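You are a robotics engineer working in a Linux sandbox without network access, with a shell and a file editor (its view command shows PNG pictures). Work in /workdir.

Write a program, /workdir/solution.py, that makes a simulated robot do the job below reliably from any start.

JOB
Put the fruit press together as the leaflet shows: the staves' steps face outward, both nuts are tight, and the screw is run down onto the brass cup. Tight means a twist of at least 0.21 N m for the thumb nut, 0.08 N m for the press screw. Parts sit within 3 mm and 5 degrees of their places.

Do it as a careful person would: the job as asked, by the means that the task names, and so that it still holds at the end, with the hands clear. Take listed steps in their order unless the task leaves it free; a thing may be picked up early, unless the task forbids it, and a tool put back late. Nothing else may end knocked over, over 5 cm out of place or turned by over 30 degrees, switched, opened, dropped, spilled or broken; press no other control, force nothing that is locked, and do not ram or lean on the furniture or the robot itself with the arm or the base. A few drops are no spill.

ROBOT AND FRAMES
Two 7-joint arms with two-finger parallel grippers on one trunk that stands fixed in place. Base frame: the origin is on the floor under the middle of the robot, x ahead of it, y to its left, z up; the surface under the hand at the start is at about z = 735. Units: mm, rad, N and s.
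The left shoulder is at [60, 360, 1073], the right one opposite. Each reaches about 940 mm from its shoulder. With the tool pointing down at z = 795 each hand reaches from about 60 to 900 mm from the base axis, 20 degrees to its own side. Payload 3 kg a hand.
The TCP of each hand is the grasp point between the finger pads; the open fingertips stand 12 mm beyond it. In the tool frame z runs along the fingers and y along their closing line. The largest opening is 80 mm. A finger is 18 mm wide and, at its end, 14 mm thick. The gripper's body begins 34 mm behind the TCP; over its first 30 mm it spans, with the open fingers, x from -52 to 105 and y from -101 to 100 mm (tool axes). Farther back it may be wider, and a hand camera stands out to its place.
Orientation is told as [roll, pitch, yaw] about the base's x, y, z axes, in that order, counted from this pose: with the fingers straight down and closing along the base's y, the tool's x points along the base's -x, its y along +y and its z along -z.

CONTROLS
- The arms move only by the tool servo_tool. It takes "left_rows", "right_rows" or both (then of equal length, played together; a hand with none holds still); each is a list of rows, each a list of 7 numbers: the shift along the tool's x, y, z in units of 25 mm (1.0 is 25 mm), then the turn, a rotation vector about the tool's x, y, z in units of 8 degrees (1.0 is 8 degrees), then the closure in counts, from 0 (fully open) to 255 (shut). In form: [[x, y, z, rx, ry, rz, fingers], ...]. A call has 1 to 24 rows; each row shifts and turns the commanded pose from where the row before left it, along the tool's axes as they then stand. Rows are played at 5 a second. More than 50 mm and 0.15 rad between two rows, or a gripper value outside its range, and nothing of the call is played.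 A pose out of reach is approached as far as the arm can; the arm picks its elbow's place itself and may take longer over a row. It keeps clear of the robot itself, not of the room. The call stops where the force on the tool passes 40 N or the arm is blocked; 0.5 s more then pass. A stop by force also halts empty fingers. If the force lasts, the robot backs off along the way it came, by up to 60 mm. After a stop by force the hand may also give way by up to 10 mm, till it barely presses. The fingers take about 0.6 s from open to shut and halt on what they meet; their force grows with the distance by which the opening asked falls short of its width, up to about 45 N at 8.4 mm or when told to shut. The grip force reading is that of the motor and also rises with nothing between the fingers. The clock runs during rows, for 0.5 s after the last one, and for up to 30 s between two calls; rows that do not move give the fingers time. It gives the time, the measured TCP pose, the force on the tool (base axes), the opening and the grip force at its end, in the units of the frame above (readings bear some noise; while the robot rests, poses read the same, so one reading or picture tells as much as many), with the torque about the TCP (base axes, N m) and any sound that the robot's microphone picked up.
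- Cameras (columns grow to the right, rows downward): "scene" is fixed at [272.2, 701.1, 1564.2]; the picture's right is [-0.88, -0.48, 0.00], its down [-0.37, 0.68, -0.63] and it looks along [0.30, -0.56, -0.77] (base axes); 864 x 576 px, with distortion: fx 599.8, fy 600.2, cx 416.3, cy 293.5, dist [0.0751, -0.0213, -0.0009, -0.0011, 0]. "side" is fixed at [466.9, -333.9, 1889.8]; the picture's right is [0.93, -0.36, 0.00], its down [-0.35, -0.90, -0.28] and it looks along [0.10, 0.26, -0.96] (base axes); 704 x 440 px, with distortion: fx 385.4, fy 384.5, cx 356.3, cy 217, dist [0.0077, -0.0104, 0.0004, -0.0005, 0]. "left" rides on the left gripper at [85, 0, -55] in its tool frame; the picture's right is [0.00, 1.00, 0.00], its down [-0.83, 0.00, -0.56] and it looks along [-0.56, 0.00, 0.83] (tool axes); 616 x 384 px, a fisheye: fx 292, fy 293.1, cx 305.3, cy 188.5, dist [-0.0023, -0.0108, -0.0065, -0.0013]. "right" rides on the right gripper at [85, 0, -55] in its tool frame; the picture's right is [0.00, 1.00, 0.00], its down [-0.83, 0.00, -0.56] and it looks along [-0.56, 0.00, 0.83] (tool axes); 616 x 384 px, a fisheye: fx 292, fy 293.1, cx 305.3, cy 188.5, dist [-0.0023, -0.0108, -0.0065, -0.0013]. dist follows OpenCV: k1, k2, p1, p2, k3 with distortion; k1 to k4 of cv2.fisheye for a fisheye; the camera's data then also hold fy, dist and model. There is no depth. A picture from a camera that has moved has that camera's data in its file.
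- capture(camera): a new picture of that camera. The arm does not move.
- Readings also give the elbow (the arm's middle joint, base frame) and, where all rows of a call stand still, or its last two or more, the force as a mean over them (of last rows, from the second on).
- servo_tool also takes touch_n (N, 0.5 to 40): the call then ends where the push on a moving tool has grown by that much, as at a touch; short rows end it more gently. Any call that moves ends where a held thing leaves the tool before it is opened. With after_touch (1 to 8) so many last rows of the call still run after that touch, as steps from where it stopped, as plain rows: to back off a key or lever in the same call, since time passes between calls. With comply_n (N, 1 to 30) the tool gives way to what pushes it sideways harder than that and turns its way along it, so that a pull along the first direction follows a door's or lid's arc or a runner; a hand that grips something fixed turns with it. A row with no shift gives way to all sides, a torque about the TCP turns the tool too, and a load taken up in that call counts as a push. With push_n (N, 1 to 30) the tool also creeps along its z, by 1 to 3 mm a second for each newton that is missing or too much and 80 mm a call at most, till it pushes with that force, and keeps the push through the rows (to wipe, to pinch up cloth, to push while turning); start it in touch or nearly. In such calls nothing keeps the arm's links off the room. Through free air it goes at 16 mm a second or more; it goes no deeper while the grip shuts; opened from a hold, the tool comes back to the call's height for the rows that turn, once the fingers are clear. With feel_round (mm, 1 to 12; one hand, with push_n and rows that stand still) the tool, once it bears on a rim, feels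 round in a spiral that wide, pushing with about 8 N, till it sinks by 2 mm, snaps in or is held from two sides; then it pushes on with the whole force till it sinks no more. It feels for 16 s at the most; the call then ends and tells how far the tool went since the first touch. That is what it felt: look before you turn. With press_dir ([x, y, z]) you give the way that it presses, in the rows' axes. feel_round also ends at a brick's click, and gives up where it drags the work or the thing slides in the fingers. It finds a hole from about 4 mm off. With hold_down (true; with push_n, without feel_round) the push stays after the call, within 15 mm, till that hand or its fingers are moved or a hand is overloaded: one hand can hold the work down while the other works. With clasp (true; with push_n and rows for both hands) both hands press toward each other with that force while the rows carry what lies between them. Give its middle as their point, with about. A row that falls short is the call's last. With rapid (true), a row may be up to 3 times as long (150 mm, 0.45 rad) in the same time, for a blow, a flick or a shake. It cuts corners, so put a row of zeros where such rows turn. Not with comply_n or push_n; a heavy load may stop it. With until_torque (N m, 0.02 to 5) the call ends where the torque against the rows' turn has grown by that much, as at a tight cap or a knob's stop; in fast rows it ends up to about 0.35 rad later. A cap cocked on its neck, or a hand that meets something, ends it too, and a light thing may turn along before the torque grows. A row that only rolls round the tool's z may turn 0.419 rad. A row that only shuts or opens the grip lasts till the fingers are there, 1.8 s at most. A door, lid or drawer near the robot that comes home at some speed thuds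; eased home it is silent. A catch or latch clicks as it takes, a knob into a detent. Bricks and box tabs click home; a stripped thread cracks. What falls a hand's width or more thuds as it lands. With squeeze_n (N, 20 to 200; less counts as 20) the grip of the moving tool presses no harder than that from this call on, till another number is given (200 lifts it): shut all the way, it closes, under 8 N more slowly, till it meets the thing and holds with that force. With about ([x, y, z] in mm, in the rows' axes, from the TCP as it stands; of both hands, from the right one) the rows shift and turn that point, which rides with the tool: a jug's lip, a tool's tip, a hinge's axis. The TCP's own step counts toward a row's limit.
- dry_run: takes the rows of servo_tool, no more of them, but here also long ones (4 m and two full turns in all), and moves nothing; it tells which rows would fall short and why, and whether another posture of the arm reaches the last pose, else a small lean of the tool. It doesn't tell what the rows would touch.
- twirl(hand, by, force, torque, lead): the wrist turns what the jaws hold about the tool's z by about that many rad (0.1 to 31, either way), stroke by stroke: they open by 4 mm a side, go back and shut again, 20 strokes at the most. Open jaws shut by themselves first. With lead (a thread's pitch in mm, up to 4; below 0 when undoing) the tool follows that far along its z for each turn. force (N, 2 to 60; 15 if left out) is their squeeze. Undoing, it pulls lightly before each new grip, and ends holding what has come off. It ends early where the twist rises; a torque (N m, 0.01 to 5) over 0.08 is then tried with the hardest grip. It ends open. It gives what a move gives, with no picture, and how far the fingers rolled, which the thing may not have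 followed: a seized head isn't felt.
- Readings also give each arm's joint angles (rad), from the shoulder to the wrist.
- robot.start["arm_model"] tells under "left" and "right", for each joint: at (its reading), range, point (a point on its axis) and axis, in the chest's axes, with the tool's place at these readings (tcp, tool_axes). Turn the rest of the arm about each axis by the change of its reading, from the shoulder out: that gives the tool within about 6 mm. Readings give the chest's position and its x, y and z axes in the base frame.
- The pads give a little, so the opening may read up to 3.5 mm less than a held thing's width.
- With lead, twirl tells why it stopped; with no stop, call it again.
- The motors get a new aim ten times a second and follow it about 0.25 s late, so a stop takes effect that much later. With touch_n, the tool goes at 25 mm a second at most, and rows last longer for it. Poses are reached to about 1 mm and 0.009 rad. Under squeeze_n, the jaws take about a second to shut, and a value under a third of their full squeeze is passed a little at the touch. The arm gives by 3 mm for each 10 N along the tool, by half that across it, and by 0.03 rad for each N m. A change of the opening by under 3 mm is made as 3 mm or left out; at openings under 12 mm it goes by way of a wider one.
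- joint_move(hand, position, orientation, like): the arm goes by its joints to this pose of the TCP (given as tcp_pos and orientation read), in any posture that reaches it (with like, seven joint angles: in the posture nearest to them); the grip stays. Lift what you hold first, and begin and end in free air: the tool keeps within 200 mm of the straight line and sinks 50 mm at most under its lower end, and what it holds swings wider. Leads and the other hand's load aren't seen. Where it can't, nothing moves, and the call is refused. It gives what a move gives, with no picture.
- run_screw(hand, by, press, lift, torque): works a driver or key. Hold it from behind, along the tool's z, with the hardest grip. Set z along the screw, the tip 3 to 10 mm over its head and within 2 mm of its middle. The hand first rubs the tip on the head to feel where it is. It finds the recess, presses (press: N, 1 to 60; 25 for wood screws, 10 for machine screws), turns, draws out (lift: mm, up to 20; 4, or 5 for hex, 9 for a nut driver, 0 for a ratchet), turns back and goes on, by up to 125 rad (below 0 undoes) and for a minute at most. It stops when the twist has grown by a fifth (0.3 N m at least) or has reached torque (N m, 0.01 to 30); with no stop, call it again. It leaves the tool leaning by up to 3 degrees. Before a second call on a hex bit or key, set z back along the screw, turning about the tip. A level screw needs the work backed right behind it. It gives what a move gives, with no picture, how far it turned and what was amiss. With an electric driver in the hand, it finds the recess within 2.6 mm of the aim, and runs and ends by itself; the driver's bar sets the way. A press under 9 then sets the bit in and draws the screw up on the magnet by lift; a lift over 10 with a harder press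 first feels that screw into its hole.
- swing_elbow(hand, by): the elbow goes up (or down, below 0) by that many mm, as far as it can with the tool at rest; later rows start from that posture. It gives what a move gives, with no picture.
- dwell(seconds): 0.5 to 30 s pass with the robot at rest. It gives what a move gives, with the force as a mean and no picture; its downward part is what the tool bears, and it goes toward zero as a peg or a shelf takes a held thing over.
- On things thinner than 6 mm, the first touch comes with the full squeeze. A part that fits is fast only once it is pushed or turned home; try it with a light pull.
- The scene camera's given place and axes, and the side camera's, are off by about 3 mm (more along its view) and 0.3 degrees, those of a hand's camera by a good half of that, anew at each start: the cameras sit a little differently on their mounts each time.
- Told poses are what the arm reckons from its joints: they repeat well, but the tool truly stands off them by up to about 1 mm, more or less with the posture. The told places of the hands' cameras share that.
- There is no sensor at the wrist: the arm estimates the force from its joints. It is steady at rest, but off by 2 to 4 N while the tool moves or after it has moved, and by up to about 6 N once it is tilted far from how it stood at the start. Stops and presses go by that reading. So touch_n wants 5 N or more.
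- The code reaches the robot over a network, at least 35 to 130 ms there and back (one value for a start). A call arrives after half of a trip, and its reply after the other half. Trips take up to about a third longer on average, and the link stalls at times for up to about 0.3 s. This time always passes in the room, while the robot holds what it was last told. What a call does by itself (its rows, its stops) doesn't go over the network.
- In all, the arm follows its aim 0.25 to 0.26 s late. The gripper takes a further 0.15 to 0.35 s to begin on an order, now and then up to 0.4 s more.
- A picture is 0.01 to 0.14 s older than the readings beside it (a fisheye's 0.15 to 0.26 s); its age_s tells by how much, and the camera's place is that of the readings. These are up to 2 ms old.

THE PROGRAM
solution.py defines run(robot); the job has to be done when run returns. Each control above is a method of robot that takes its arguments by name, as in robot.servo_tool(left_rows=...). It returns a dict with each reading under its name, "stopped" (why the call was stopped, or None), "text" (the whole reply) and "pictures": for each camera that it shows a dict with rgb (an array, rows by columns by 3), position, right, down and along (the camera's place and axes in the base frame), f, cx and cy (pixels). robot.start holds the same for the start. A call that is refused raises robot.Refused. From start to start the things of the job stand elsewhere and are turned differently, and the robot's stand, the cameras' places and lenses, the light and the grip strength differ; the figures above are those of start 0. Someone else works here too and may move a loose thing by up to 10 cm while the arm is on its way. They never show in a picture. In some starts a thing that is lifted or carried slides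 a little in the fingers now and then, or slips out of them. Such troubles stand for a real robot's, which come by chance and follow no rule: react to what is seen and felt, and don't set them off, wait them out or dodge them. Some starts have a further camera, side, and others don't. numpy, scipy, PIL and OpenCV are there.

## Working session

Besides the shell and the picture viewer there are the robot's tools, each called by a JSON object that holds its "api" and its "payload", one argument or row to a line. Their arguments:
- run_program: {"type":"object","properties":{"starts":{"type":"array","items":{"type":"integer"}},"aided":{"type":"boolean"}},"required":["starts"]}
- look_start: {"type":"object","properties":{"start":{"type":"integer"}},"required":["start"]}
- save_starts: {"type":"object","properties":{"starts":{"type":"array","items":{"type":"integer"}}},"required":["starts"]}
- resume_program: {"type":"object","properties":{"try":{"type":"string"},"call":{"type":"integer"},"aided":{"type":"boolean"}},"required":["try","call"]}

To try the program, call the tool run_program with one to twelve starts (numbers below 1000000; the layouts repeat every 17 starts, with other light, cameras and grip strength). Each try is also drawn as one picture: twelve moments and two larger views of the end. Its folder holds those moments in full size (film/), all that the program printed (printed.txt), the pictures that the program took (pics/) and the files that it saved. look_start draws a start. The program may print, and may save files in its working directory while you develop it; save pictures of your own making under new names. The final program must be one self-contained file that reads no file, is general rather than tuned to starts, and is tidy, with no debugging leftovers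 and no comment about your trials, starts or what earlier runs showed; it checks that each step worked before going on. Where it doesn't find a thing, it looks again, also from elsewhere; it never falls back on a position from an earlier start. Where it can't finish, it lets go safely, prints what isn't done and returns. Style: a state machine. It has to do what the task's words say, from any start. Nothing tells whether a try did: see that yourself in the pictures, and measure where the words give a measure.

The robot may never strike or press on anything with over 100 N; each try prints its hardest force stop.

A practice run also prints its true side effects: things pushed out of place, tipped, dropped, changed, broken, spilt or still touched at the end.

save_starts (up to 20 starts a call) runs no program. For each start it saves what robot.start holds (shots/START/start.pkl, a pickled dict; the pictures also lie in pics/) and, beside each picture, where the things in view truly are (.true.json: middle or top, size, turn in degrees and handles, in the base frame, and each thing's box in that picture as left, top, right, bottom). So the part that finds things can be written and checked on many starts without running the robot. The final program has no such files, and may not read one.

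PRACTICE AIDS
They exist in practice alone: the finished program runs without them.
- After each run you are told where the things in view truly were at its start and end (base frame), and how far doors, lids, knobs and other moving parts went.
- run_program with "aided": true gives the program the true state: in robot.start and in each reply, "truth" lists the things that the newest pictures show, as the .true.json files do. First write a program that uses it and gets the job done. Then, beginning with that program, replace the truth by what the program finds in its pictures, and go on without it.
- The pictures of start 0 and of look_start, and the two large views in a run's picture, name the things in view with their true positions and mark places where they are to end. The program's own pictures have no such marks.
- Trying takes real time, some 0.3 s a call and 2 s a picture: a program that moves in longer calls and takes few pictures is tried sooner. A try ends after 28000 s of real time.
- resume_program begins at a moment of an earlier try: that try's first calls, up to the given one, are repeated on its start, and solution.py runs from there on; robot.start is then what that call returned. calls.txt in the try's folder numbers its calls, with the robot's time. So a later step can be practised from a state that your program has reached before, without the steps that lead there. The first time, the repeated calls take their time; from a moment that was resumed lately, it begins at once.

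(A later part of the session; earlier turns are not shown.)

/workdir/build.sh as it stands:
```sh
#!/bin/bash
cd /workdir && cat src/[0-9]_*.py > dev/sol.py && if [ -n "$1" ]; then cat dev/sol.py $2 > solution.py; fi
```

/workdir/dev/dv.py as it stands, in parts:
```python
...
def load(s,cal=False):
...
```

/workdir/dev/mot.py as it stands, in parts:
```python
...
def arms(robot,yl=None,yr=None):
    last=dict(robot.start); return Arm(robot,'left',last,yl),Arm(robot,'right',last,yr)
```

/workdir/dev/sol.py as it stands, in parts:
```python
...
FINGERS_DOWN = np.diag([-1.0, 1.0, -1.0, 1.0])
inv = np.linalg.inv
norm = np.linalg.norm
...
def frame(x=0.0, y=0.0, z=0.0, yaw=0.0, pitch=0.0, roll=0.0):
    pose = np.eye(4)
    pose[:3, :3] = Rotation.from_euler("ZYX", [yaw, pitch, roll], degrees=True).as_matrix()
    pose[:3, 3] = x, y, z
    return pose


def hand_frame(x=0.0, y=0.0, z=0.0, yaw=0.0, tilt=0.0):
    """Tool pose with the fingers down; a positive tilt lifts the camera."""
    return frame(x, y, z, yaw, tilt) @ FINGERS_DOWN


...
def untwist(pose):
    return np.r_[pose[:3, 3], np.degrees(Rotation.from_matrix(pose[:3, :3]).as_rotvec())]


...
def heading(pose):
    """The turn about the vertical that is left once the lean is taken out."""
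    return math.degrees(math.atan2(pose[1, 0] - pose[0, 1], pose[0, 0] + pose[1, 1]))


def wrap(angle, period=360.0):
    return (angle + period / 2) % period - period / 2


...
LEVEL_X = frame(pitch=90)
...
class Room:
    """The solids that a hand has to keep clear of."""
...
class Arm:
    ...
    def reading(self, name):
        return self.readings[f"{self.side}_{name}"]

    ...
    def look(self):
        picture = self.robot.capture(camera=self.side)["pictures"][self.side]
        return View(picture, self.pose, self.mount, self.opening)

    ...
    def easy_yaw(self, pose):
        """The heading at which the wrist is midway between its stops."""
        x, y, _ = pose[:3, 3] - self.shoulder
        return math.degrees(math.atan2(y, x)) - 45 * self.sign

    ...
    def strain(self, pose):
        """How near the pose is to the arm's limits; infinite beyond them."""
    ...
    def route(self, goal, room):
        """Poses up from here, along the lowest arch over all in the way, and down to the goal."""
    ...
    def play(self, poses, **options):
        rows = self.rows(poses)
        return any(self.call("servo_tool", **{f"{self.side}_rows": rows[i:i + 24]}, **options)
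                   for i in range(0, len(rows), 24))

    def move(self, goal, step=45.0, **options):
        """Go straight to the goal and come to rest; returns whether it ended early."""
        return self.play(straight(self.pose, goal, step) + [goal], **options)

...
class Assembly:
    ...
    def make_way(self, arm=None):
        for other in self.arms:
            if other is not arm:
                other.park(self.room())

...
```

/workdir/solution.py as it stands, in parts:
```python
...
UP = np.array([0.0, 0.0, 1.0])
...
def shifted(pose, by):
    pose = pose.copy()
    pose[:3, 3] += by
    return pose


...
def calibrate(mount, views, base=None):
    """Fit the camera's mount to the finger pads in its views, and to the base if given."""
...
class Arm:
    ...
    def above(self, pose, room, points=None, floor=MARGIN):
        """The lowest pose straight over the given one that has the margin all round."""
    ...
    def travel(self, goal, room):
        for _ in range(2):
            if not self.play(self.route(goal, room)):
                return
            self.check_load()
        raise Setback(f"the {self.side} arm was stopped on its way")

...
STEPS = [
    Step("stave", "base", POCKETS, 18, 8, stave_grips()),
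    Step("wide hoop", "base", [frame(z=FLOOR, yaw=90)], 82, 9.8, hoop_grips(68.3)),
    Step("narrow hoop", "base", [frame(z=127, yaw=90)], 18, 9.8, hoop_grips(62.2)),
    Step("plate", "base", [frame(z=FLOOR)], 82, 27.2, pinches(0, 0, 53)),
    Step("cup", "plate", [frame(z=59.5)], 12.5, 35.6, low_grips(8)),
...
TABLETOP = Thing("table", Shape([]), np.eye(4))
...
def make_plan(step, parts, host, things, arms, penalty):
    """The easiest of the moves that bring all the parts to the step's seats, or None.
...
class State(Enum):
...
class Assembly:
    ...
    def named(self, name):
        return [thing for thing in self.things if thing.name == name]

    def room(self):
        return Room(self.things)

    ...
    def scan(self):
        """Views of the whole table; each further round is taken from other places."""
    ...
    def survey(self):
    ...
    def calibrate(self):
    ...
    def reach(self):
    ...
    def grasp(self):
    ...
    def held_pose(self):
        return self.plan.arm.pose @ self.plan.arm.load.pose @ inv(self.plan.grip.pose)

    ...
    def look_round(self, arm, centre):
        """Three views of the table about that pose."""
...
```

```bash
cd /workdir; grep -n "SEARCH\|CARRY\|!!!" runs/022_start41/log.txt | tail; sed -n '/#11[0-9] /,$p' runs/022_start41/log.txt | head -60; cat dev/dv.py; cd dev; python3 ev.py 022_start41 121:raw 123:raw 125:raw
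```

```text
48:CARRY after #29 cpu 53
71:CARRY after #45 cpu 54
95:CARRY after #62 cpu 56
120:CARRY after #80 cpu 58
146:CARRY after #99 cpu 60
169:CARRY after #115 cpu 61
172:  !!! the stave has slipped out of the fingers
176:SEARCH after #119 cpu 61
182:SEARCH after #125 cpu 63
188:SEARCH after #138 cpu 70
  #110 t224 l 23  [491.1 241.0 884.7 -104.4 0.1 -9.9] F[-0.1 -2.7 0.7] Tz -0.07 w 24.4  
    @111 stave m0.59 [-0.4 -0.6 0.0 0.0 0.0 -0.0] -> [488.4 238.3 743.0 165.3]
GRASP after #112 cpu 61
  #113 t227 l 11 touch_n=8 [491.9 241.9 840.4 -104.9 0.1 -9.9] F[0.8 -1.9 2.1] Tz -0.17 w 24.4  
    @114 stave m0.61 [-0.0 0.2 0.0 0.0 0.0 0.1] -> [488.4 238.1 743.0 165.5]
  #115 t228 l 1  [491.9 241.9 840.4 -104.9 0.1 -9.9] F[0.8 -1.9 2.3] Tz -0.17 w 7.3  
CARRY after #115 cpu 61
  #116 t229 l 4  [492.2 242.7 863.9 -104.8 0.1 -9.9] F[0.6 -1.1 1.1] Tz -0.14 w 7.3  
  #117 t231 l 19  [499.2 221.6 930.0 -96.9 -0.1 -9.7] F[2.2 -0.5 2.8] Tz -0.17 w 0.0  stopped in row 5 (left hand): the held thing left the tool
  !!! the stave has slipped out of the fingers
RECOVER after #117 cpu 61
  #118 t232 l 1  [499.0 221.4 929.9 -97.0 -0.1 -9.7] F[1.8 -0.8 2.3] Tz -0.15 w 23.9  
  #119 t233 l 5  [499.6 221.3 974.9 -97.0 0.0 -9.7] F[1.9 -1.5 1.0] Tz -0.08 w 23.9  
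SEARCH after #119 cpu 61
  #120 t236 l 13  [400.1 248.6 1015.5 -17.9 -0.0 10.0] F[2.7 -2.4 0.4] Tz -0.12 w 79.6  
  #122 t239 l 10  [408.8 210.1 1015.2 41.8 0.2 10.1] F[1.1 -1.8 2.8] Tz -0.17 w 79.6  
  #124 t243 l 17  [430.1 275.7 1014.4 -77.9 -0.1 9.8] F[1.1 -1.9 1.1] Tz 0.01 w 79.6  
    @125 rack m0.73 [-0.2 -0.2 0.0 0.0 0.0 -0.0] -> [454.5 274.0 735.0 165.0]
    @125 stave m0.17 [0.0 -0.0 0.0 -0.0 0.0 -0.0] -> [495.6 218.0 833.1 173.1]
SEARCH after #125 cpu 63
  #126 t248 l 12  [400.1 560.3 1130.2 -0.2 -0.1 0.0] F[0.6 -1.9 1.5] Tz -0.02 w 79.6  
  #127 t251 l 13  [625.3 429.6 1110.3 -14.7 0.2 10.0] F[2.2 -1.9 0.8] Tz -0.21 w 79.6  
  #130 t253 l 7  [404.8 431.1 1129.0 -15.3 0.1 14.6] F[2.1 -0.3 2.2] Tz 0.05 w 79.6  
  #133 t256 l 9  [406.0 149.8 1130.3 -15.1 0.1 15.3] F[0.2 -1.3 2.4] Tz -0.08 w 79.6  
  #136 t258 l 7  [625.2 150.8 1109.5 -14.8 -0.0 10.0] F[0.4 -2.2 2.0] Tz -0.24 w 79.6  
SEARCH after #138 cpu 70
  #139 t267 l 13  [400.0 560.2 1129.3 -0.2 0.0 0.0] F[2.4 -3.4 1.7] Tz -0.18 w 79.6  
  #140 t270 r 8  [400.6 -561.1 1129.9 0.1 -0.1 -0.1] F[0.5 0.0 0.6] Tz -0.03 w 27.9  
  #141 t273 l 13  [590.7 431.9 1110.2 30.2 -0.3 10.0] F[1.2 -0.1 1.4] Tz 0.12 w 79.6  
  #144 t275 l 7  [369.8 429.6 1129.8 30.1 0.1 15.0] F[-0.2 -1.6 0.2] Tz -0.02 w 79.6  
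  #147 t277 l 9  [369.2 149.9 1130.6 30.1 0.1 15.0] F[1.4 -1.9 3.7] Tz -0.13 w 79.6  
  #150 t279 l 7  [590.6 149.6 1109.0 29.9 -0.0 10.1] F[0.6 -1.7 2.6] Tz 0.06 w 79.6  
SET_DOWN after #152 cpu 77
GIVE_UP after #152 cpu 77
  #153 t288 l 1  [590.5 149.6 1109.1 29.9 0.0 10.1] F[0.5 -1.5 2.6] Tz 0.06 w 24.6  
  #154 t290 l 5  [590.6 149.8 1155.0 29.9 -0.0 10.0] F[1.7 -1.7 1.9] Tz -0.1 w 24.6  
  #155 t293 l 13  [399.5 560.0 1130.0 -0.1 0.0 0.0] F[1.0 -0.5 2.1] Tz -0.03 w 24.6  
  #156 t295 r 8  [400.1 -560.1 1129.8 0.0 0.1 -0.2] F[-3.2 -0.3 2.3] Tz 0.29 w 27.9  
from sol import *
import sol, pickle, glob, json, time
from view import tile
np.set_printoptions(precision=2,suppress=True,linewidth=200)
def tool(tcp,ori):
    T=np.eye(4); T[:3,:3]=Rotation.from_euler('xyz',ori).as_matrix(); T[:3,3]=tcp; return T@FINGERS_DOWN
a=np.radians(34.2); NOM=np.eye(4); NOM[:3,:3]=np.array([[0,1,0],[-np.cos(a),0,-np.sin(a)],[-np.sin(a),0,np.cos(a)]]).T; NOM[:3,3]=85,0,-55
def campose(p):
    T=np.eye(4); u,_,v=np.linalg.svd(np.array([p['right'],p['down'],p['along']]).T); T[:3,:3]=u@v; T[:3,3]=p['position']; return T
def load(s,cal=False):
    D=pickle.load(open(glob.glob(f'/workdir/runs/01[34]_start{s}/data.pkl')[0],'rb'))
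    M={h:Mount(NOM.copy()) for h in('left','right')}
    if cal:
        c=pickle.load(open('/workdir/dev/cal.pkl','rb'))[s]
        for h in M: M[h].pose=c[h]
    V=[]
    for v in D['views']:
        w=View(v['pic'],tool(v['tcp'],v['ori']),M[v['h']],v['w']); w.h=v['h']; w.tag=v['tag']; w.w=v['w']; V.append(w)
    tr=D['truth']; tr=tr['things'] if isinstance(tr,dict) else tr
    return V,M,truth(tr)
def truth(tr):
    out=[]
    for t in tr:
        x,y,z=t['centre']; yaw=t['yaw']; n=t['name']
        if n=='press base': out.append(Thing('base',SHAPES['base'],frame(x,y,735,yaw)@frame(y=10.5)))
        elif n=='stave': out.append(Thing(n,SHAPES[n],frame(x,y,z-50,yaw-90)))
        elif 'hoop' in n: out.append(Thing(n,SHAPES[n],frame(x,y,z-8,yaw)))
        elif n=='pressing plate': out.append(Thing('plate',SHAPES['plate'],frame(x,y,z-36)))
        elif n=='thrust cup': out.append(Thing('cup',SHAPES['cup'],frame(x,y,z-8)))
        elif n=='press beam': out.append(Thing('beam',SHAPES['beam'],frame(x,y,z-13,yaw)))
    return out
def picview(path,mount,w=80):
    d=json.load(open(path.replace('.png','.json'))); d['rgb']=cv2.imread(path)[:,:,::-1].copy()
    return View(d,campose(d)@inv(NOM),mount,w)
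def show(view,things,others=(),size=600,pad=12,gain=1.0,win=None):
    S=[Sighting(view,t,others,1) for t in things]; P=np.vstack([s.pixels for s in S])
    if len(P)==0: return np.zeros((size,size,3),np.uint8)
    c=(P.min(0)+P.max(0))/2; r=np.ptp(P,axis=0).max()/2+pad
    if win is not None: c,r=np.array(win[:2]),win[2]
    k=size/(2*r); M=np.array([[k,0,-(c[0]-r)*k],[0,k,-(c[1]-r)*k]])
    im=cv2.warpAffine(np.clip(255*(view.image[:,:,::-1]/255)**(1/gain),0,255).astype(np.uint8),M,(size,size),flags=cv2.INTER_CUBIC)
    for s in S:
        if len(s.points)==0: continue
        f,st=s.matches(1.0)
        for p,e,w in zip(s.pixels,f,st):
            q=(M[:,:2]@p+M[:,2])*16
            cv2.circle(im,(int(q[0]),int(q[1])),22,(0,255,0) if w>0.3 and abs(e)<0.7 else (255,0,255) if w>0.3 else (255,128,0),-1,cv2.LINE_AA,4)
    return im
def xyz(t): return np.r_[t.pose[:3,3],heading(t.pose)]
def rawedges(shape,eye): return np.vstack([shape.marks]+[s.edges(eye) for s in shape.solids if s.sharp])[:,:3]
def fitdims(make,p,cases,sig=3,free=None,reaches=(4,3,2,1.5,1,1),others=None):
    """cases: list of (thing,[views]); make(p,thing)->Shape; free: six sigmas of each thing's pose"""
    p=np.array(p,float)*1.0007+0.003; p0=p.copy(); n=len(p); ax=np.zeros(6,bool) if free is None else np.array(free)>0; m=ax.sum()
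    for reach in reaches:
        rows=[];E=[];W=[]
        for i,(t,vs) in enumerate(cases):
            t.shape=make(p,t); alt=[make(p+1e-4*d,t) for d in np.eye(n)]
            for s in sight([(v,t) for v in vs],others[i] if others else [],4):
                tc=s.view.to_camera(t); eye=inv(tc)[:3,3]; raw=rawedges(t.shape,eye)
                idx=np.argmin(((s.points[:,None]-raw[None])**2).sum(-1),1)
                J=np.zeros((len(idx),n+m*len(cases)))
                try:
                    for k in range(n): J[:,k]=((s.view.project(apply(tc,rawedges(alt[k],eye)[idx]))-s.pixels)*s.normals).sum(1)/1e-4
                except IndexError: continue
                if np.abs(J).max()>50: continue
                if m: J[:,n+m*i:n+m*i+m]=s.slopes(t,ax)
                f,w=s.matches(reach); rows.append(J);E.append(-f);W.append(w)
        J=np.vstack(rows);e=np.concatenate(E);w0=np.concatenate(W); st=np.r_[np.ones(n)/np.square(sig),np.tile(np.array(free,float)[ax]**-2,len(cases)) if m else []]
        d=np.zeros(J.shape[1])
        for _ in range(5):
            w=w0/(1+((e+J@d)/(0.4*reach))**2); H=(J.T*w)@J+np.diag(st); d=-np.linalg.solve(H,J.T@(w*e)+st*np.r_[p-p0,np.zeros(len(d)-n)])
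        p+=d[:n]
        for i,(t,vs) in enumerate(cases):
            mv=np.zeros(6); mv[ax]=d[n+m*i:n+m*i+m]; t.pose=t.pose@twist(mv)
    for t,vs in cases: t.shape=make(p,t)
    print('dims',p,'sd',np.sqrt(np.diag(np.linalg.inv(H)))[:n],'match',np.mean(w0*np.exp(-(e+J@d)**2)).round(2))
    return p
def start0():
    M={h:Mount(NOM.copy()) for h in('left','right')}
    try:
        c=pickle.load(open('/workdir/dev/cal0.pkl','rb'))
        for h in M: M[h].pose=c[h]
    except FileNotFoundError: pass
    tr=json.load(open('/workdir/shots/0/pics/000_side.true.json')); tr=tr['things'] if isinstance(tr,dict) else tr
    return M,truth(tr)
def runviews(run,M,w=80):
    out={}
    for f in sorted(glob.glob(f'/workdir/runs/{run}_start*/pics/*.png')):
        n,h=f.split('/')[-1][:-4].split('_')
        if h in M: out[n+h[0]]=picview(f,M[h],w); out[n+h[0]].h=h
    return out
```

View /workdir/out/a.png

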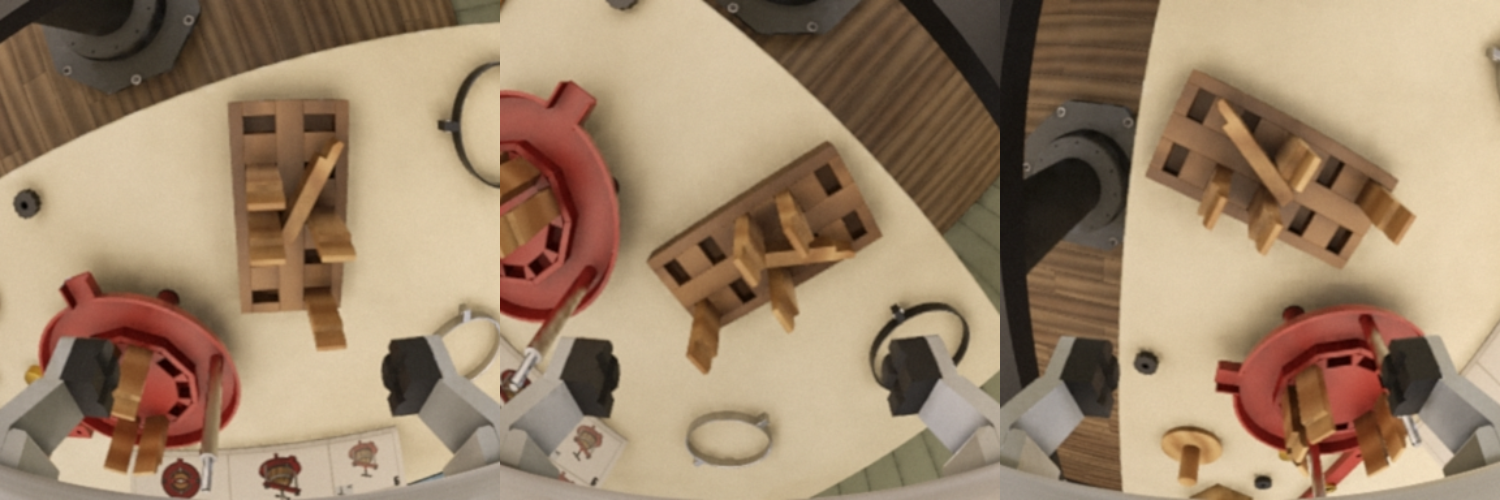

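View /workdir/runs/022_start41/film/11_295s.png

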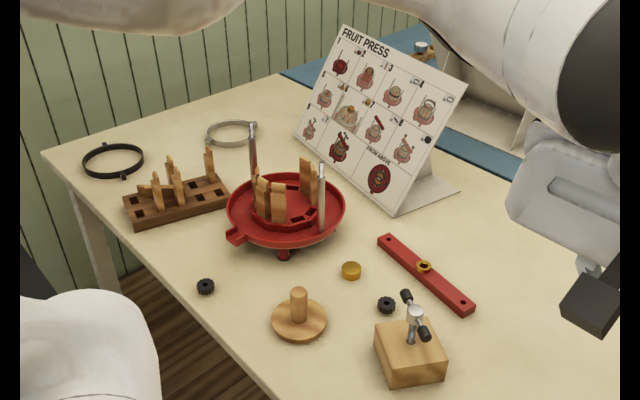

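```bash
cd /workdir; cp -r src dev/src_022; cat > dev/t_meet.py <<'EOF'

def run(robot):
    A = Assembly(robot); room = Room([])
    def rep(tag, arm, goal):
        print(tag, arm.side, 'err', np.round(untwist(inv(goal) @ arm.pose), 0), 'q', np.degrees(arm.reading('joint angles')).round(0), 'model wound %.0f real %.0f strain %.1f' % (wrap(heading(goal @ FINGERS_DOWN) - arm.easy_yaw(goal)), arm.wound, arm.strain(goal)), 'elbow', arm.reading('elbow'), arm.readings['stopped'], [l[:200] for l in arm.readings['text'].split('\n') if 'reach' in l or 'short' in l or 'clear' in l][:2])
    A.make_way()
    for giver, taker in (A.arms, A.arms[::-1]):
        for case, rolls in (('side', (90, -90)), ('flip', (0, 90, 180, 270))):
            for roll in rolls:
                try:
                    part = frame(480, 0, 1170, yaw=-90 * giver.sign) @ LEVEL_X
                    if case == 'side':
                        g = part @ hand_frame(-6, 0, 25, 0, -90); t = part @ hand_frame(0, 0, 95, roll)
                    else:
                        g = part @ hand_frame(0, 0, 4, roll, 180); t = part @ hand_frame(0, 0, 14, roll + 90)
                    giver.opening = 30; taker.opening = 46
                    giver.play(giver.route(g, room) + [g]); rep(f'{case} {roll} give', giver, g)
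                    s = t @ frame(z=-60)
                    taker.play(taker.route(s, room) + [s]); rep('   pre', taker, s)
                    if norm(untwist(inv(s) @ taker.pose)) < 4 and norm(untwist(inv(g) @ giver.pose)) < 4:
                        taker.move(t, step=5, touch_n=8); rep('   take', taker, t)
                        if roll == 90: taker.look()
                        taker.move(s)
                    giver.move(giver.pose @ frame(z=-60))
                    A.make_way()
                except (Setback, robot.Refused) as e: print('!!', e)
EOF
./build.sh 1 dev/t_meet.py; python3 - <<'EOF'
import pickle,numpy as np
d=pickle.load(open('/workdir/shots/0/start.pkl','rb')); print(np.degrees(d['arm_model']['left']['range']).round(0))
EOF
```

```text
[[-164.  164.]
 [ -99.   99.]
 [-164.  164.]
 [   6.  174.]
 [-164.  164.]
 [ -33.  179.]
 [-209.  119.]]
```

{"api": "run_program", "payload": {
  "starts": [0]
}}

```text
start 0: the program ran to its end; ended at 168 s after 71 calls; force stops 0; side effects: none; picture: runs/023_start0/film.png
truly, at the start (base frame, mm): press base middle [581.0, -112.0, 837.0], turned 177.0 degrees; stave middle [487.0, 129.0, 793.0], turned -93.0 degrees; stave middle [485.0, 78.0, 793.0], turned -93.0 degrees; stave middle [529.0, 127.0, 793.0], turned -93.0 degrees; stave middle [527.0, 76.0, 793.0], turned -93.0 degrees; stave middle [571.0, 125.0, 793.0], turned -93.0 degrees; stave middle [568.0, 74.0, 793.0], turned -93.0 degrees; stave middle [613.0, 123.0, 793.0], turned -93.0 degrees; stave middle [610.0, 72.0, 793.0], turned -93.0 degrees; stave middle [655.0, 121.0, 793.0], turned -93.0 degrees; stave middle [652.0, 69.0, 793.0], turned -93.0 degrees; wide hoop middle [578.0, 395.0, 743.0],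 turned 106.0 degrees; narrow hoop middle [853.0, 285.0, 743.0], turned 122.0 degrees; pressing plate middle [505.0, -325.0, 771.0], turned -95.0 degrees; thrust cup middle [610.0, -289.0, 743.0], turned -116.0 degrees; press beam middle [754.0, -402.0, 748.0], turned -72.0 degrees
truly, at the end (base frame, mm): press base middle [581.0, -112.0, 837.0], turned 177.0 degrees; stave middle [487.0, 129.0, 793.0], turned -93.0 degrees; stave middle [485.0, 78.0, 793.0], turned -93.0 degrees; stave middle [529.0, 127.0, 793.0], turned -93.0 degrees; stave middle [527.0, 76.0, 793.0], turned -93.0 degrees; stave middle [571.0, 125.0, 793.0], turned -93.0 degrees; stave middle [568.0, 74.0, 793.0], turned -93.0 degrees; stave middle [613.0, 123.0, 793.0], turned -93.0 degrees; stave middle [610.0, 72.0, 793.0], turned -93.0 degrees; stave middle [655.0, 121.0, 793.0], turned -93.0 degrees; stave middle [652.0, 69.0, 793.0], turned -93.0 degrees; wide hoop middle [578.0, 395.0, 743.0], turned 106.0 degrees; narrow hoop middle [853.0, 285.0, 743.0], turned 122.0 degrees; pressing plate middle [505.0, -325.0, 771.0], turned -95.0 degrees; thrust cup middle [610.0, -289.0, 743.0], turned -116.0 degrees; press beam middle [754.0, -402.0, 748.0], turned -72.0 degrees
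 pre left err [ -4.  -2. -11.   3.   8.  -1.] q [ 107.  -74.  -83.  122. -164.  -33.   -0.] model wound -109 real 45 strain 0.9 elbow [225.0, 624.1, 1172.1] None ['left hand out of reach, approached as far as the arm can: row 14 (row 14: joint 5, 6 at its end (1 is at the shoulder); short by 12.0 mm and 0.14 rad)']
!! the left arm was stopped on its way
side -90 give right err [-0. -0.  0. -0. -0. -0.] q [-38.  25.  94. 100. -25.  82. -30.] model wound 2 real -15 strain 0.6 elbow [210.9, -373.2, 1362.0] None []
   pre left err [  42.   26. -217. -104.   40.   90.] q [ -26.  -32.   16.  137. -163.  -33.   80.] model wound 71 real 125 strain 0.7 elbow [-20.9, 294.9, 1382.8] None ['left hand out of reach, approached as far as the arm can: row 1 (row 1: joint 5, 6 at its end (1 is at the shoulder); short by 11.0 mm and 0.14 rad)']
!! the left arm was stopped on its way
flip 0 give right err [-0. -0.  0.  0. -0.  0.] q [-57.  89.  96. 143. -31.   5. -53.] model wound 4 real 8 strain 0.4 elbow [302.0, -579.0, 1088.8] None []
   pre left err [ 0. -1.  0.  0.  0.  0.] q [ 124.  -72.  -89.  115. -152.  -33.  -13.] model wound -101 real 32 strain 0.9 elbow [294.9, 563.9, 1173.0] None []
   take left err [ 0. -0.  0.  0.  0.  0.] q [ 132.  -71.  -91.  113. -147.  -28.  -18.] model wound -96 real 27 strain 0.8 elbow [320.9, 527.9, 1175.0] None []
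!! the left arm was stopped on its way
flip 90 give right err [-0. -0. -0.  0.  0.  0.] q [-59.  81. 103. 144.  12.   4.   4.] model wound -86 real -49 strain 0.8 elbow [290.0, -582.2, 1142.1] None []
   pre left err [  25.  -41. -256.  -37.   86.   28.] q [ -22.  -32.   19.  136. -163.  -33.   83.] model wound -11 real 128 strain 0.4 elbow [-24.9, 295.7, 1381.9] None ['left hand out of reach, approached as far as the arm can: row 1 (row 1: joint 5, 6 at its end (1 is at the shoulder); short by 16.0 mm and 0.105 rad)']
!! the left arm was stopped on its way
flip 180 give right err [ 0.  0. -0. -0.  0. -0.] q [-62.  67. 108. 139.  60.  13.  57.] model wound -176 real -102 strain 3.8 elbow [262.1, -569.1, 1222.0] None []
   pre left err [  41.   28. -259. -102.   39.   92.] q [ -25.  -32.   21.  137. -163.  -33.   85.] model wound 79 real 130 strain 0.7 elbow [-22.9, 289.8, 1380.8] None ['left hand out of reach, approached as far as the arm can: row 1 (row 1: joint 5, 6 at its end (1 is at the shoulder); short by 13.0 mm and 0.14 rad)']
!! the left arm was stopped on its way
!! row 1 steps farther than a row can; nothing moved
```

```bash
cd /workdir; cut -c1-230 runs/023_start0/printed.txt | head -42
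```

```text
side 90 give left err [ 0. -2.  0.  0.  0.  0.] q [ 36.   1.   7. 102.  -0.  78. -47.] model wound -2 real -2 strain 0.6 elbow [125.0, 300.8, 1386.9] None []
   pre right err [-2. -1. -0.  0. -0.  0.] q [ 24. -16. -23. 143.  87.  84. -38.] model wound -71 real -7 strain 0.7 elbow [60.9, -394.9, 1398.0] None []
   take right err [ 0.  0. -1. -0. -0. -0.] q [ 28. -15. -18. 142.  94.  78. -39.] model wound -77 real -6 strain 0.7 elbow [68.1, -384.1, 1399.2] None []
side -90 give left err [ 0.  1. -1.  0.  0. -0.] q [ 36.   1.   6. 101.  -0.  78. -47.] model wound -2 real -2 strain 0.6 elbow [127.1, 300.2, 1387.0] None []
   pre right err [-0.  1. -0.  0.  0. -0.] q [  95.  -99.  -80.  150.  -20.   27. -153.] model wound 109 real 108 strain 0.9 elbow [169.0, -665.8, 1040.0] None []
   take right err [-0.  0. -1. -0. -0.  0.] q [ 104.  -88.  -78.  150.   -4.   17. -164.] model wound 103 real 119 strain 0.9 elbow [213.0, -647.1, 1100.1] None []
flip 0 give left err [ 0.  1. -0. -0. -0.  0.] q [122. -83. -78. 144.   5.   3. -81.] model wound -4 real -36 strain 0.4 elbow [292.9, 580.8, 1130.9] None []
   pre right err [ 0.  2. -0. -0. -0. -0.] q [-16. -15.  26. 142. 101.  87. -38.] model wound -79 real -7 strain 0.7 elbow [60.0, -322.0, 1397.0] None []
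   take right err [-0. -1. -1. -0. -0.  0.] q [-12. -12.  31. 138. 107.  79. -39.] model wound -84 real -6 strain 0.8 elbow [73.0, -318.9, 1397.0] None []
flip 90 give left err [-0.  1.  0. -0. -0. -0.] q [ 135.  -60. -100.  116. -121.  -33.  -40.] model wound -94 real 5 strain 0.8 elbow [316.0, 503.0, 1217.1] None []
   pre right err [ 1.  1.  1. -0. -0. -0.] q [  21.  -13.   -8.  142.   97.   78. -129.] model wound 11 real 84 strain 0.4 elbow [70.1, -368.1, 1399.0] None []
   take right err [ 1.  0.  0. -0. -0. -0.] q [  25.  -10.   -3.  138.  103.   73. -130.] model wound 6 real 85 strain 0.4 elbow [86.0, -352.9, 1398.0] None []
!! the left arm was stopped on its way
!! row 1 steps farther than a row can; nothing moved
flip 270 give left err [  41.   24. -328. -103.   40.   93.] q [ -25.  -34.   23.  137. -164.  -32.   85.] model wound 86 real 130 strain 0.8 elbow [-28.0, 284.0, 1378.1] None ['left hand out of reach, approached as far as the arm
   pre right err [ 1. -0. -0. -0. -0. -0.] q [-38. -21.  47. 142. 106.  94.  53.] model wound -169 real -98 strain 3.2 elbow [52.1, -277.2, 1388.8] None []
!! the left arm was stopped on its way
side 90 give right err [-0.  0.  0. -0. -0. -0.] q [-38.  25.  94. 100. -25.  82. -30.] model wound 2 real -15 strain 0.6 elbow [212.0, -373.1, 1362.1] None []
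   pre left err [ -4.  -2. -11.   3.   8.  -1.] q [ 107.  -74.  -83.  122. -164.  -33.   -0.] model wound -109 real 45 strain 0.9 elbow [225.0, 624.1, 1172.1] None ['left hand out of reach, approached as far as the arm can: row 14
!! the left arm was stopped on its way
side -90 give right err [-0. -0.  0. -0. -0. -0.] q [-38.  25.  94. 100. -25.  82. -30.] model wound 2 real -15 strain 0.6 elbow [210.9, -373.2, 1362.0] None []
   pre left err [  42.   26. -217. -104.   40.   90.] q [ -26.  -32.   16.  137. -163.  -33.   80.] model wound 71 real 125 strain 0.7 elbow [-20.9, 294.9, 1382.8] None ['left hand out of reach, approached as far as the arm can: r
!! the left arm was stopped on its way
flip 0 give right err [-0. -0.  0.  0. -0.  0.] q [-57.  89.  96. 143. -31.   5. -53.] model wound 4 real 8 strain 0.4 elbow [302.0, -579.0, 1088.8] None []
   pre left err [ 0. -1.  0.  0.  0.  0.] q [ 124.  -72.  -89.  115. -152.  -33.  -13.] model wound -101 real 32 strain 0.9 elbow [294.9, 563.9, 1173.0] None []
   take left err [ 0. -0.  0.  0.  0.  0.] q [ 132.  -71.  -91.  113. -147.  -28.  -18.] model wound -96 real 27 strain 0.8 elbow [320.9, 527.9, 1175.0] None []
!! the left arm was stopped on its way
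flip 90 give right err [-0. -0. -0.  0.  0.  0.] q [-59.  81. 103. 144.  12.   4.   4.] model wound -86 real -49 strain 0.8 elbow [290.0, -582.2, 1142.1] None []
   pre left err [  25.  -41. -256.  -37.   86.   28.] q [ -22.  -32.   19.  136. -163.  -33.   83.] model wound -11 real 128 strain 0.4 elbow [-24.9, 295.7, 1381.9] None ['left hand out of reach, approached as far as the arm can: 
!! the left arm was stopped on its way
flip 180 give right err [ 0.  0. -0. -0.  0. -0.] q [-62.  67. 108. 139.  60.  13.  57.] model wound -176 real -102 strain 3.8 elbow [262.1, -569.1, 1222.0] None []
   pre left err [  41.   28. -259. -102.   39.   92.] q [ -25.  -32.   21.  137. -163.  -33.   85.] model wound 79 real 130 strain 0.7 elbow [-22.9, 289.8, 1380.8] None ['left hand out of reach, approached as far as the arm can: r
!! the left arm was stopped on its way
!! row 1 steps farther than a row can; nothing moved
```

View /workdir/runs/023_start0/film.png

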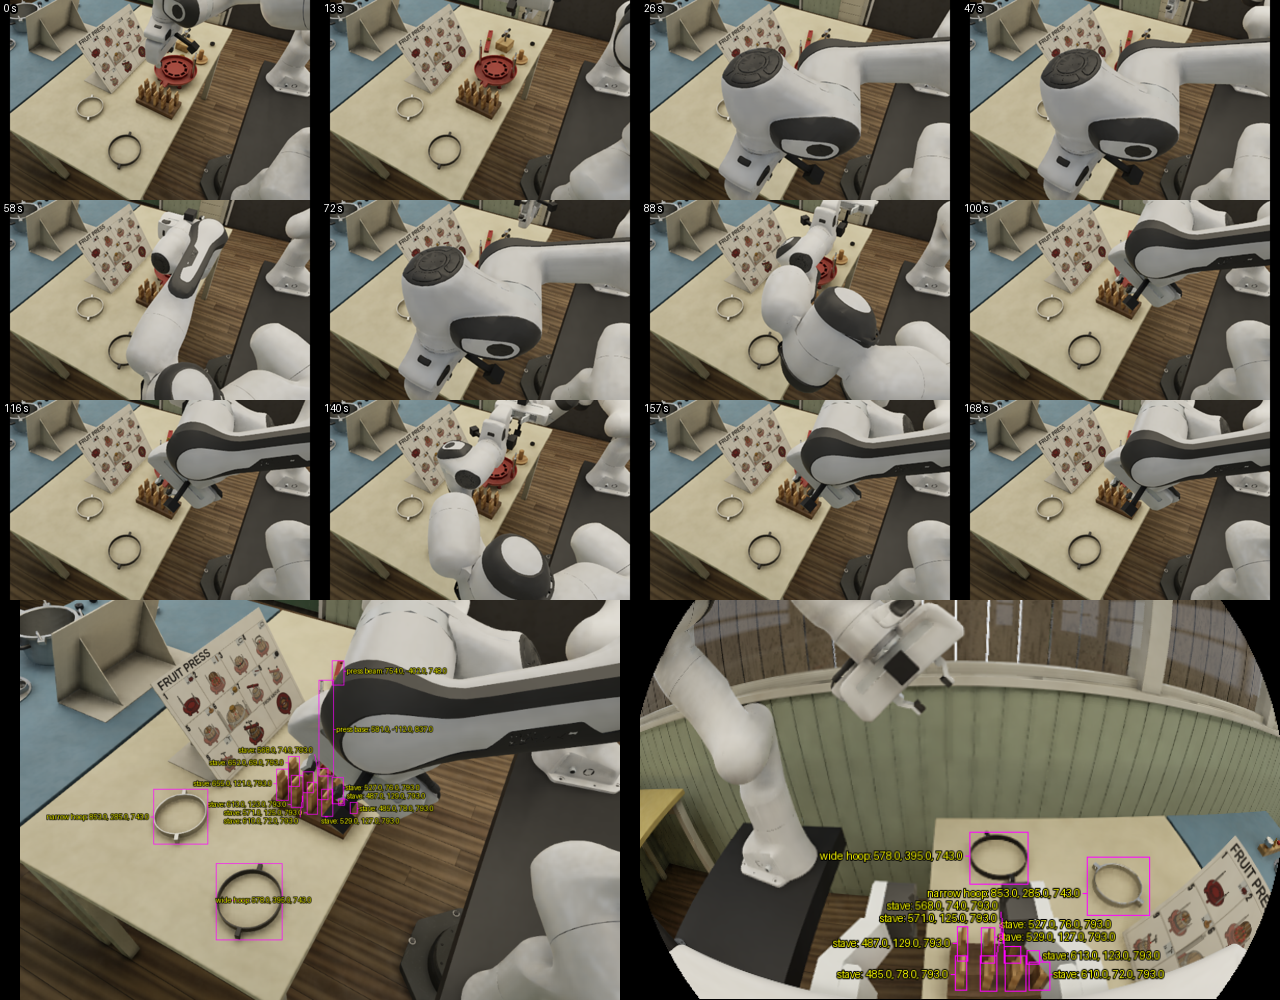

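```bash
cd /workdir; cat > dev/t_scatter.py <<'EOF'

def run(robot):
    A = Assembly(robot); rng = np.random.default_rng(int(abs(robot.start['left_tcp_pos'][0]) * 10 + abs(robot.start['left_tcp_pos'][1]) * 1000))
    cases = []; last = {}
    cap = robot.capture
    class Spy:
        Refused = robot.Refused; start = robot.start
        def __getattr__(s, k): return getattr(robot, k)
        def capture(s, **k):
            r = cap(**k); t = r.get('truth'); last.setdefault('t', []).append(t); return r
    for a in A.arms: a.robot = Spy()
    while A.survey() is State.SURVEY: pass
    A.calibrate()
    base, = A.named('base')
    for name in ('stave', 'screw', 'nut', 'cup', 'plate', 'beam', 'nut', 'narrow hoop'):
        try:
            step = [s for s in STEPS if s.name == name][0]
            part = A.named(name)[rng.integers(len(A.named(name)))]
            A.plan = make_plan(replace(step, seats=[part.pose]), [part], TABLETOP, A.things, A.arms, lambda a, g: 0)
            if A.plan is None: continue
            A.reach(); A.grasp(); arm = A.plan.arm
            arm.move(shifted(arm.pose, 24 * UP), step=8)
            way = (base.pose - arm.pose)[:3, 3] * [1, 1, 0]; way /= norm(way)
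            forced = name in ('nut', 'cup', 'plate', 'beam') and rng.random() < 0.6
            top = arm.above(shifted(arm.pose, rng.uniform(40, 120) * UP + way * rng.uniform(5, 50)), A.room())
            if forced:
                top = arm.above(top @ (frame(roll=rng.choice([-1, 1]) * rng.uniform(30, 45)) if name == 'beam' else frame(pitch=rng.uniform(35, 55))), A.room())
            arm.travel(top, A.room())
            part.pose = A.held_pose(); arm.load = None; arm.opening = 80
            arm.play([shifted(top, way * 14 * k * (not forced)) for k in (1, 2)] + [shifted(top, way * 28 * (not forced))] * 3)
            last['t'] = []
            views = A.look_round(arm, part.pose)
            cases.append(dict(name=name, forced=forced, pose=part.pose, n=[v.n for v in views], truth=last['t'], things=[(t.name, t.pose) for t in A.things]))
        except (Setback, robot.Refused) as e:
            print(name, e)
            if A.plan and A.plan.arm.load: A.plan.arm.load = None
    A.make_way()
    whole = [v.n for v in A.scan()]
    pickle.dump(dict(events=_events, looks=_looks, checks=_checks, cases=cases, whole=whole, things=[(t.name, t.pose) for t in A.things], mounts={a.side: a.mount.pose for a in A.arms}), open('events.pkl', 'wb'))
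    print([(c['name'], c['forced']) for c in cases])
EOF
./build.sh 1 "dev/dbg.py dev/t_scatter.py"; tail -3 solution.py | cut -c1-100
```

```text
    whole = [v.n for v in A.scan()]
    pickle.dump(dict(events=_events, looks=_looks, checks=_checks, cases=cases, whole=whole, things=
    print([(c['name'], c['forced']) for c in cases])
```

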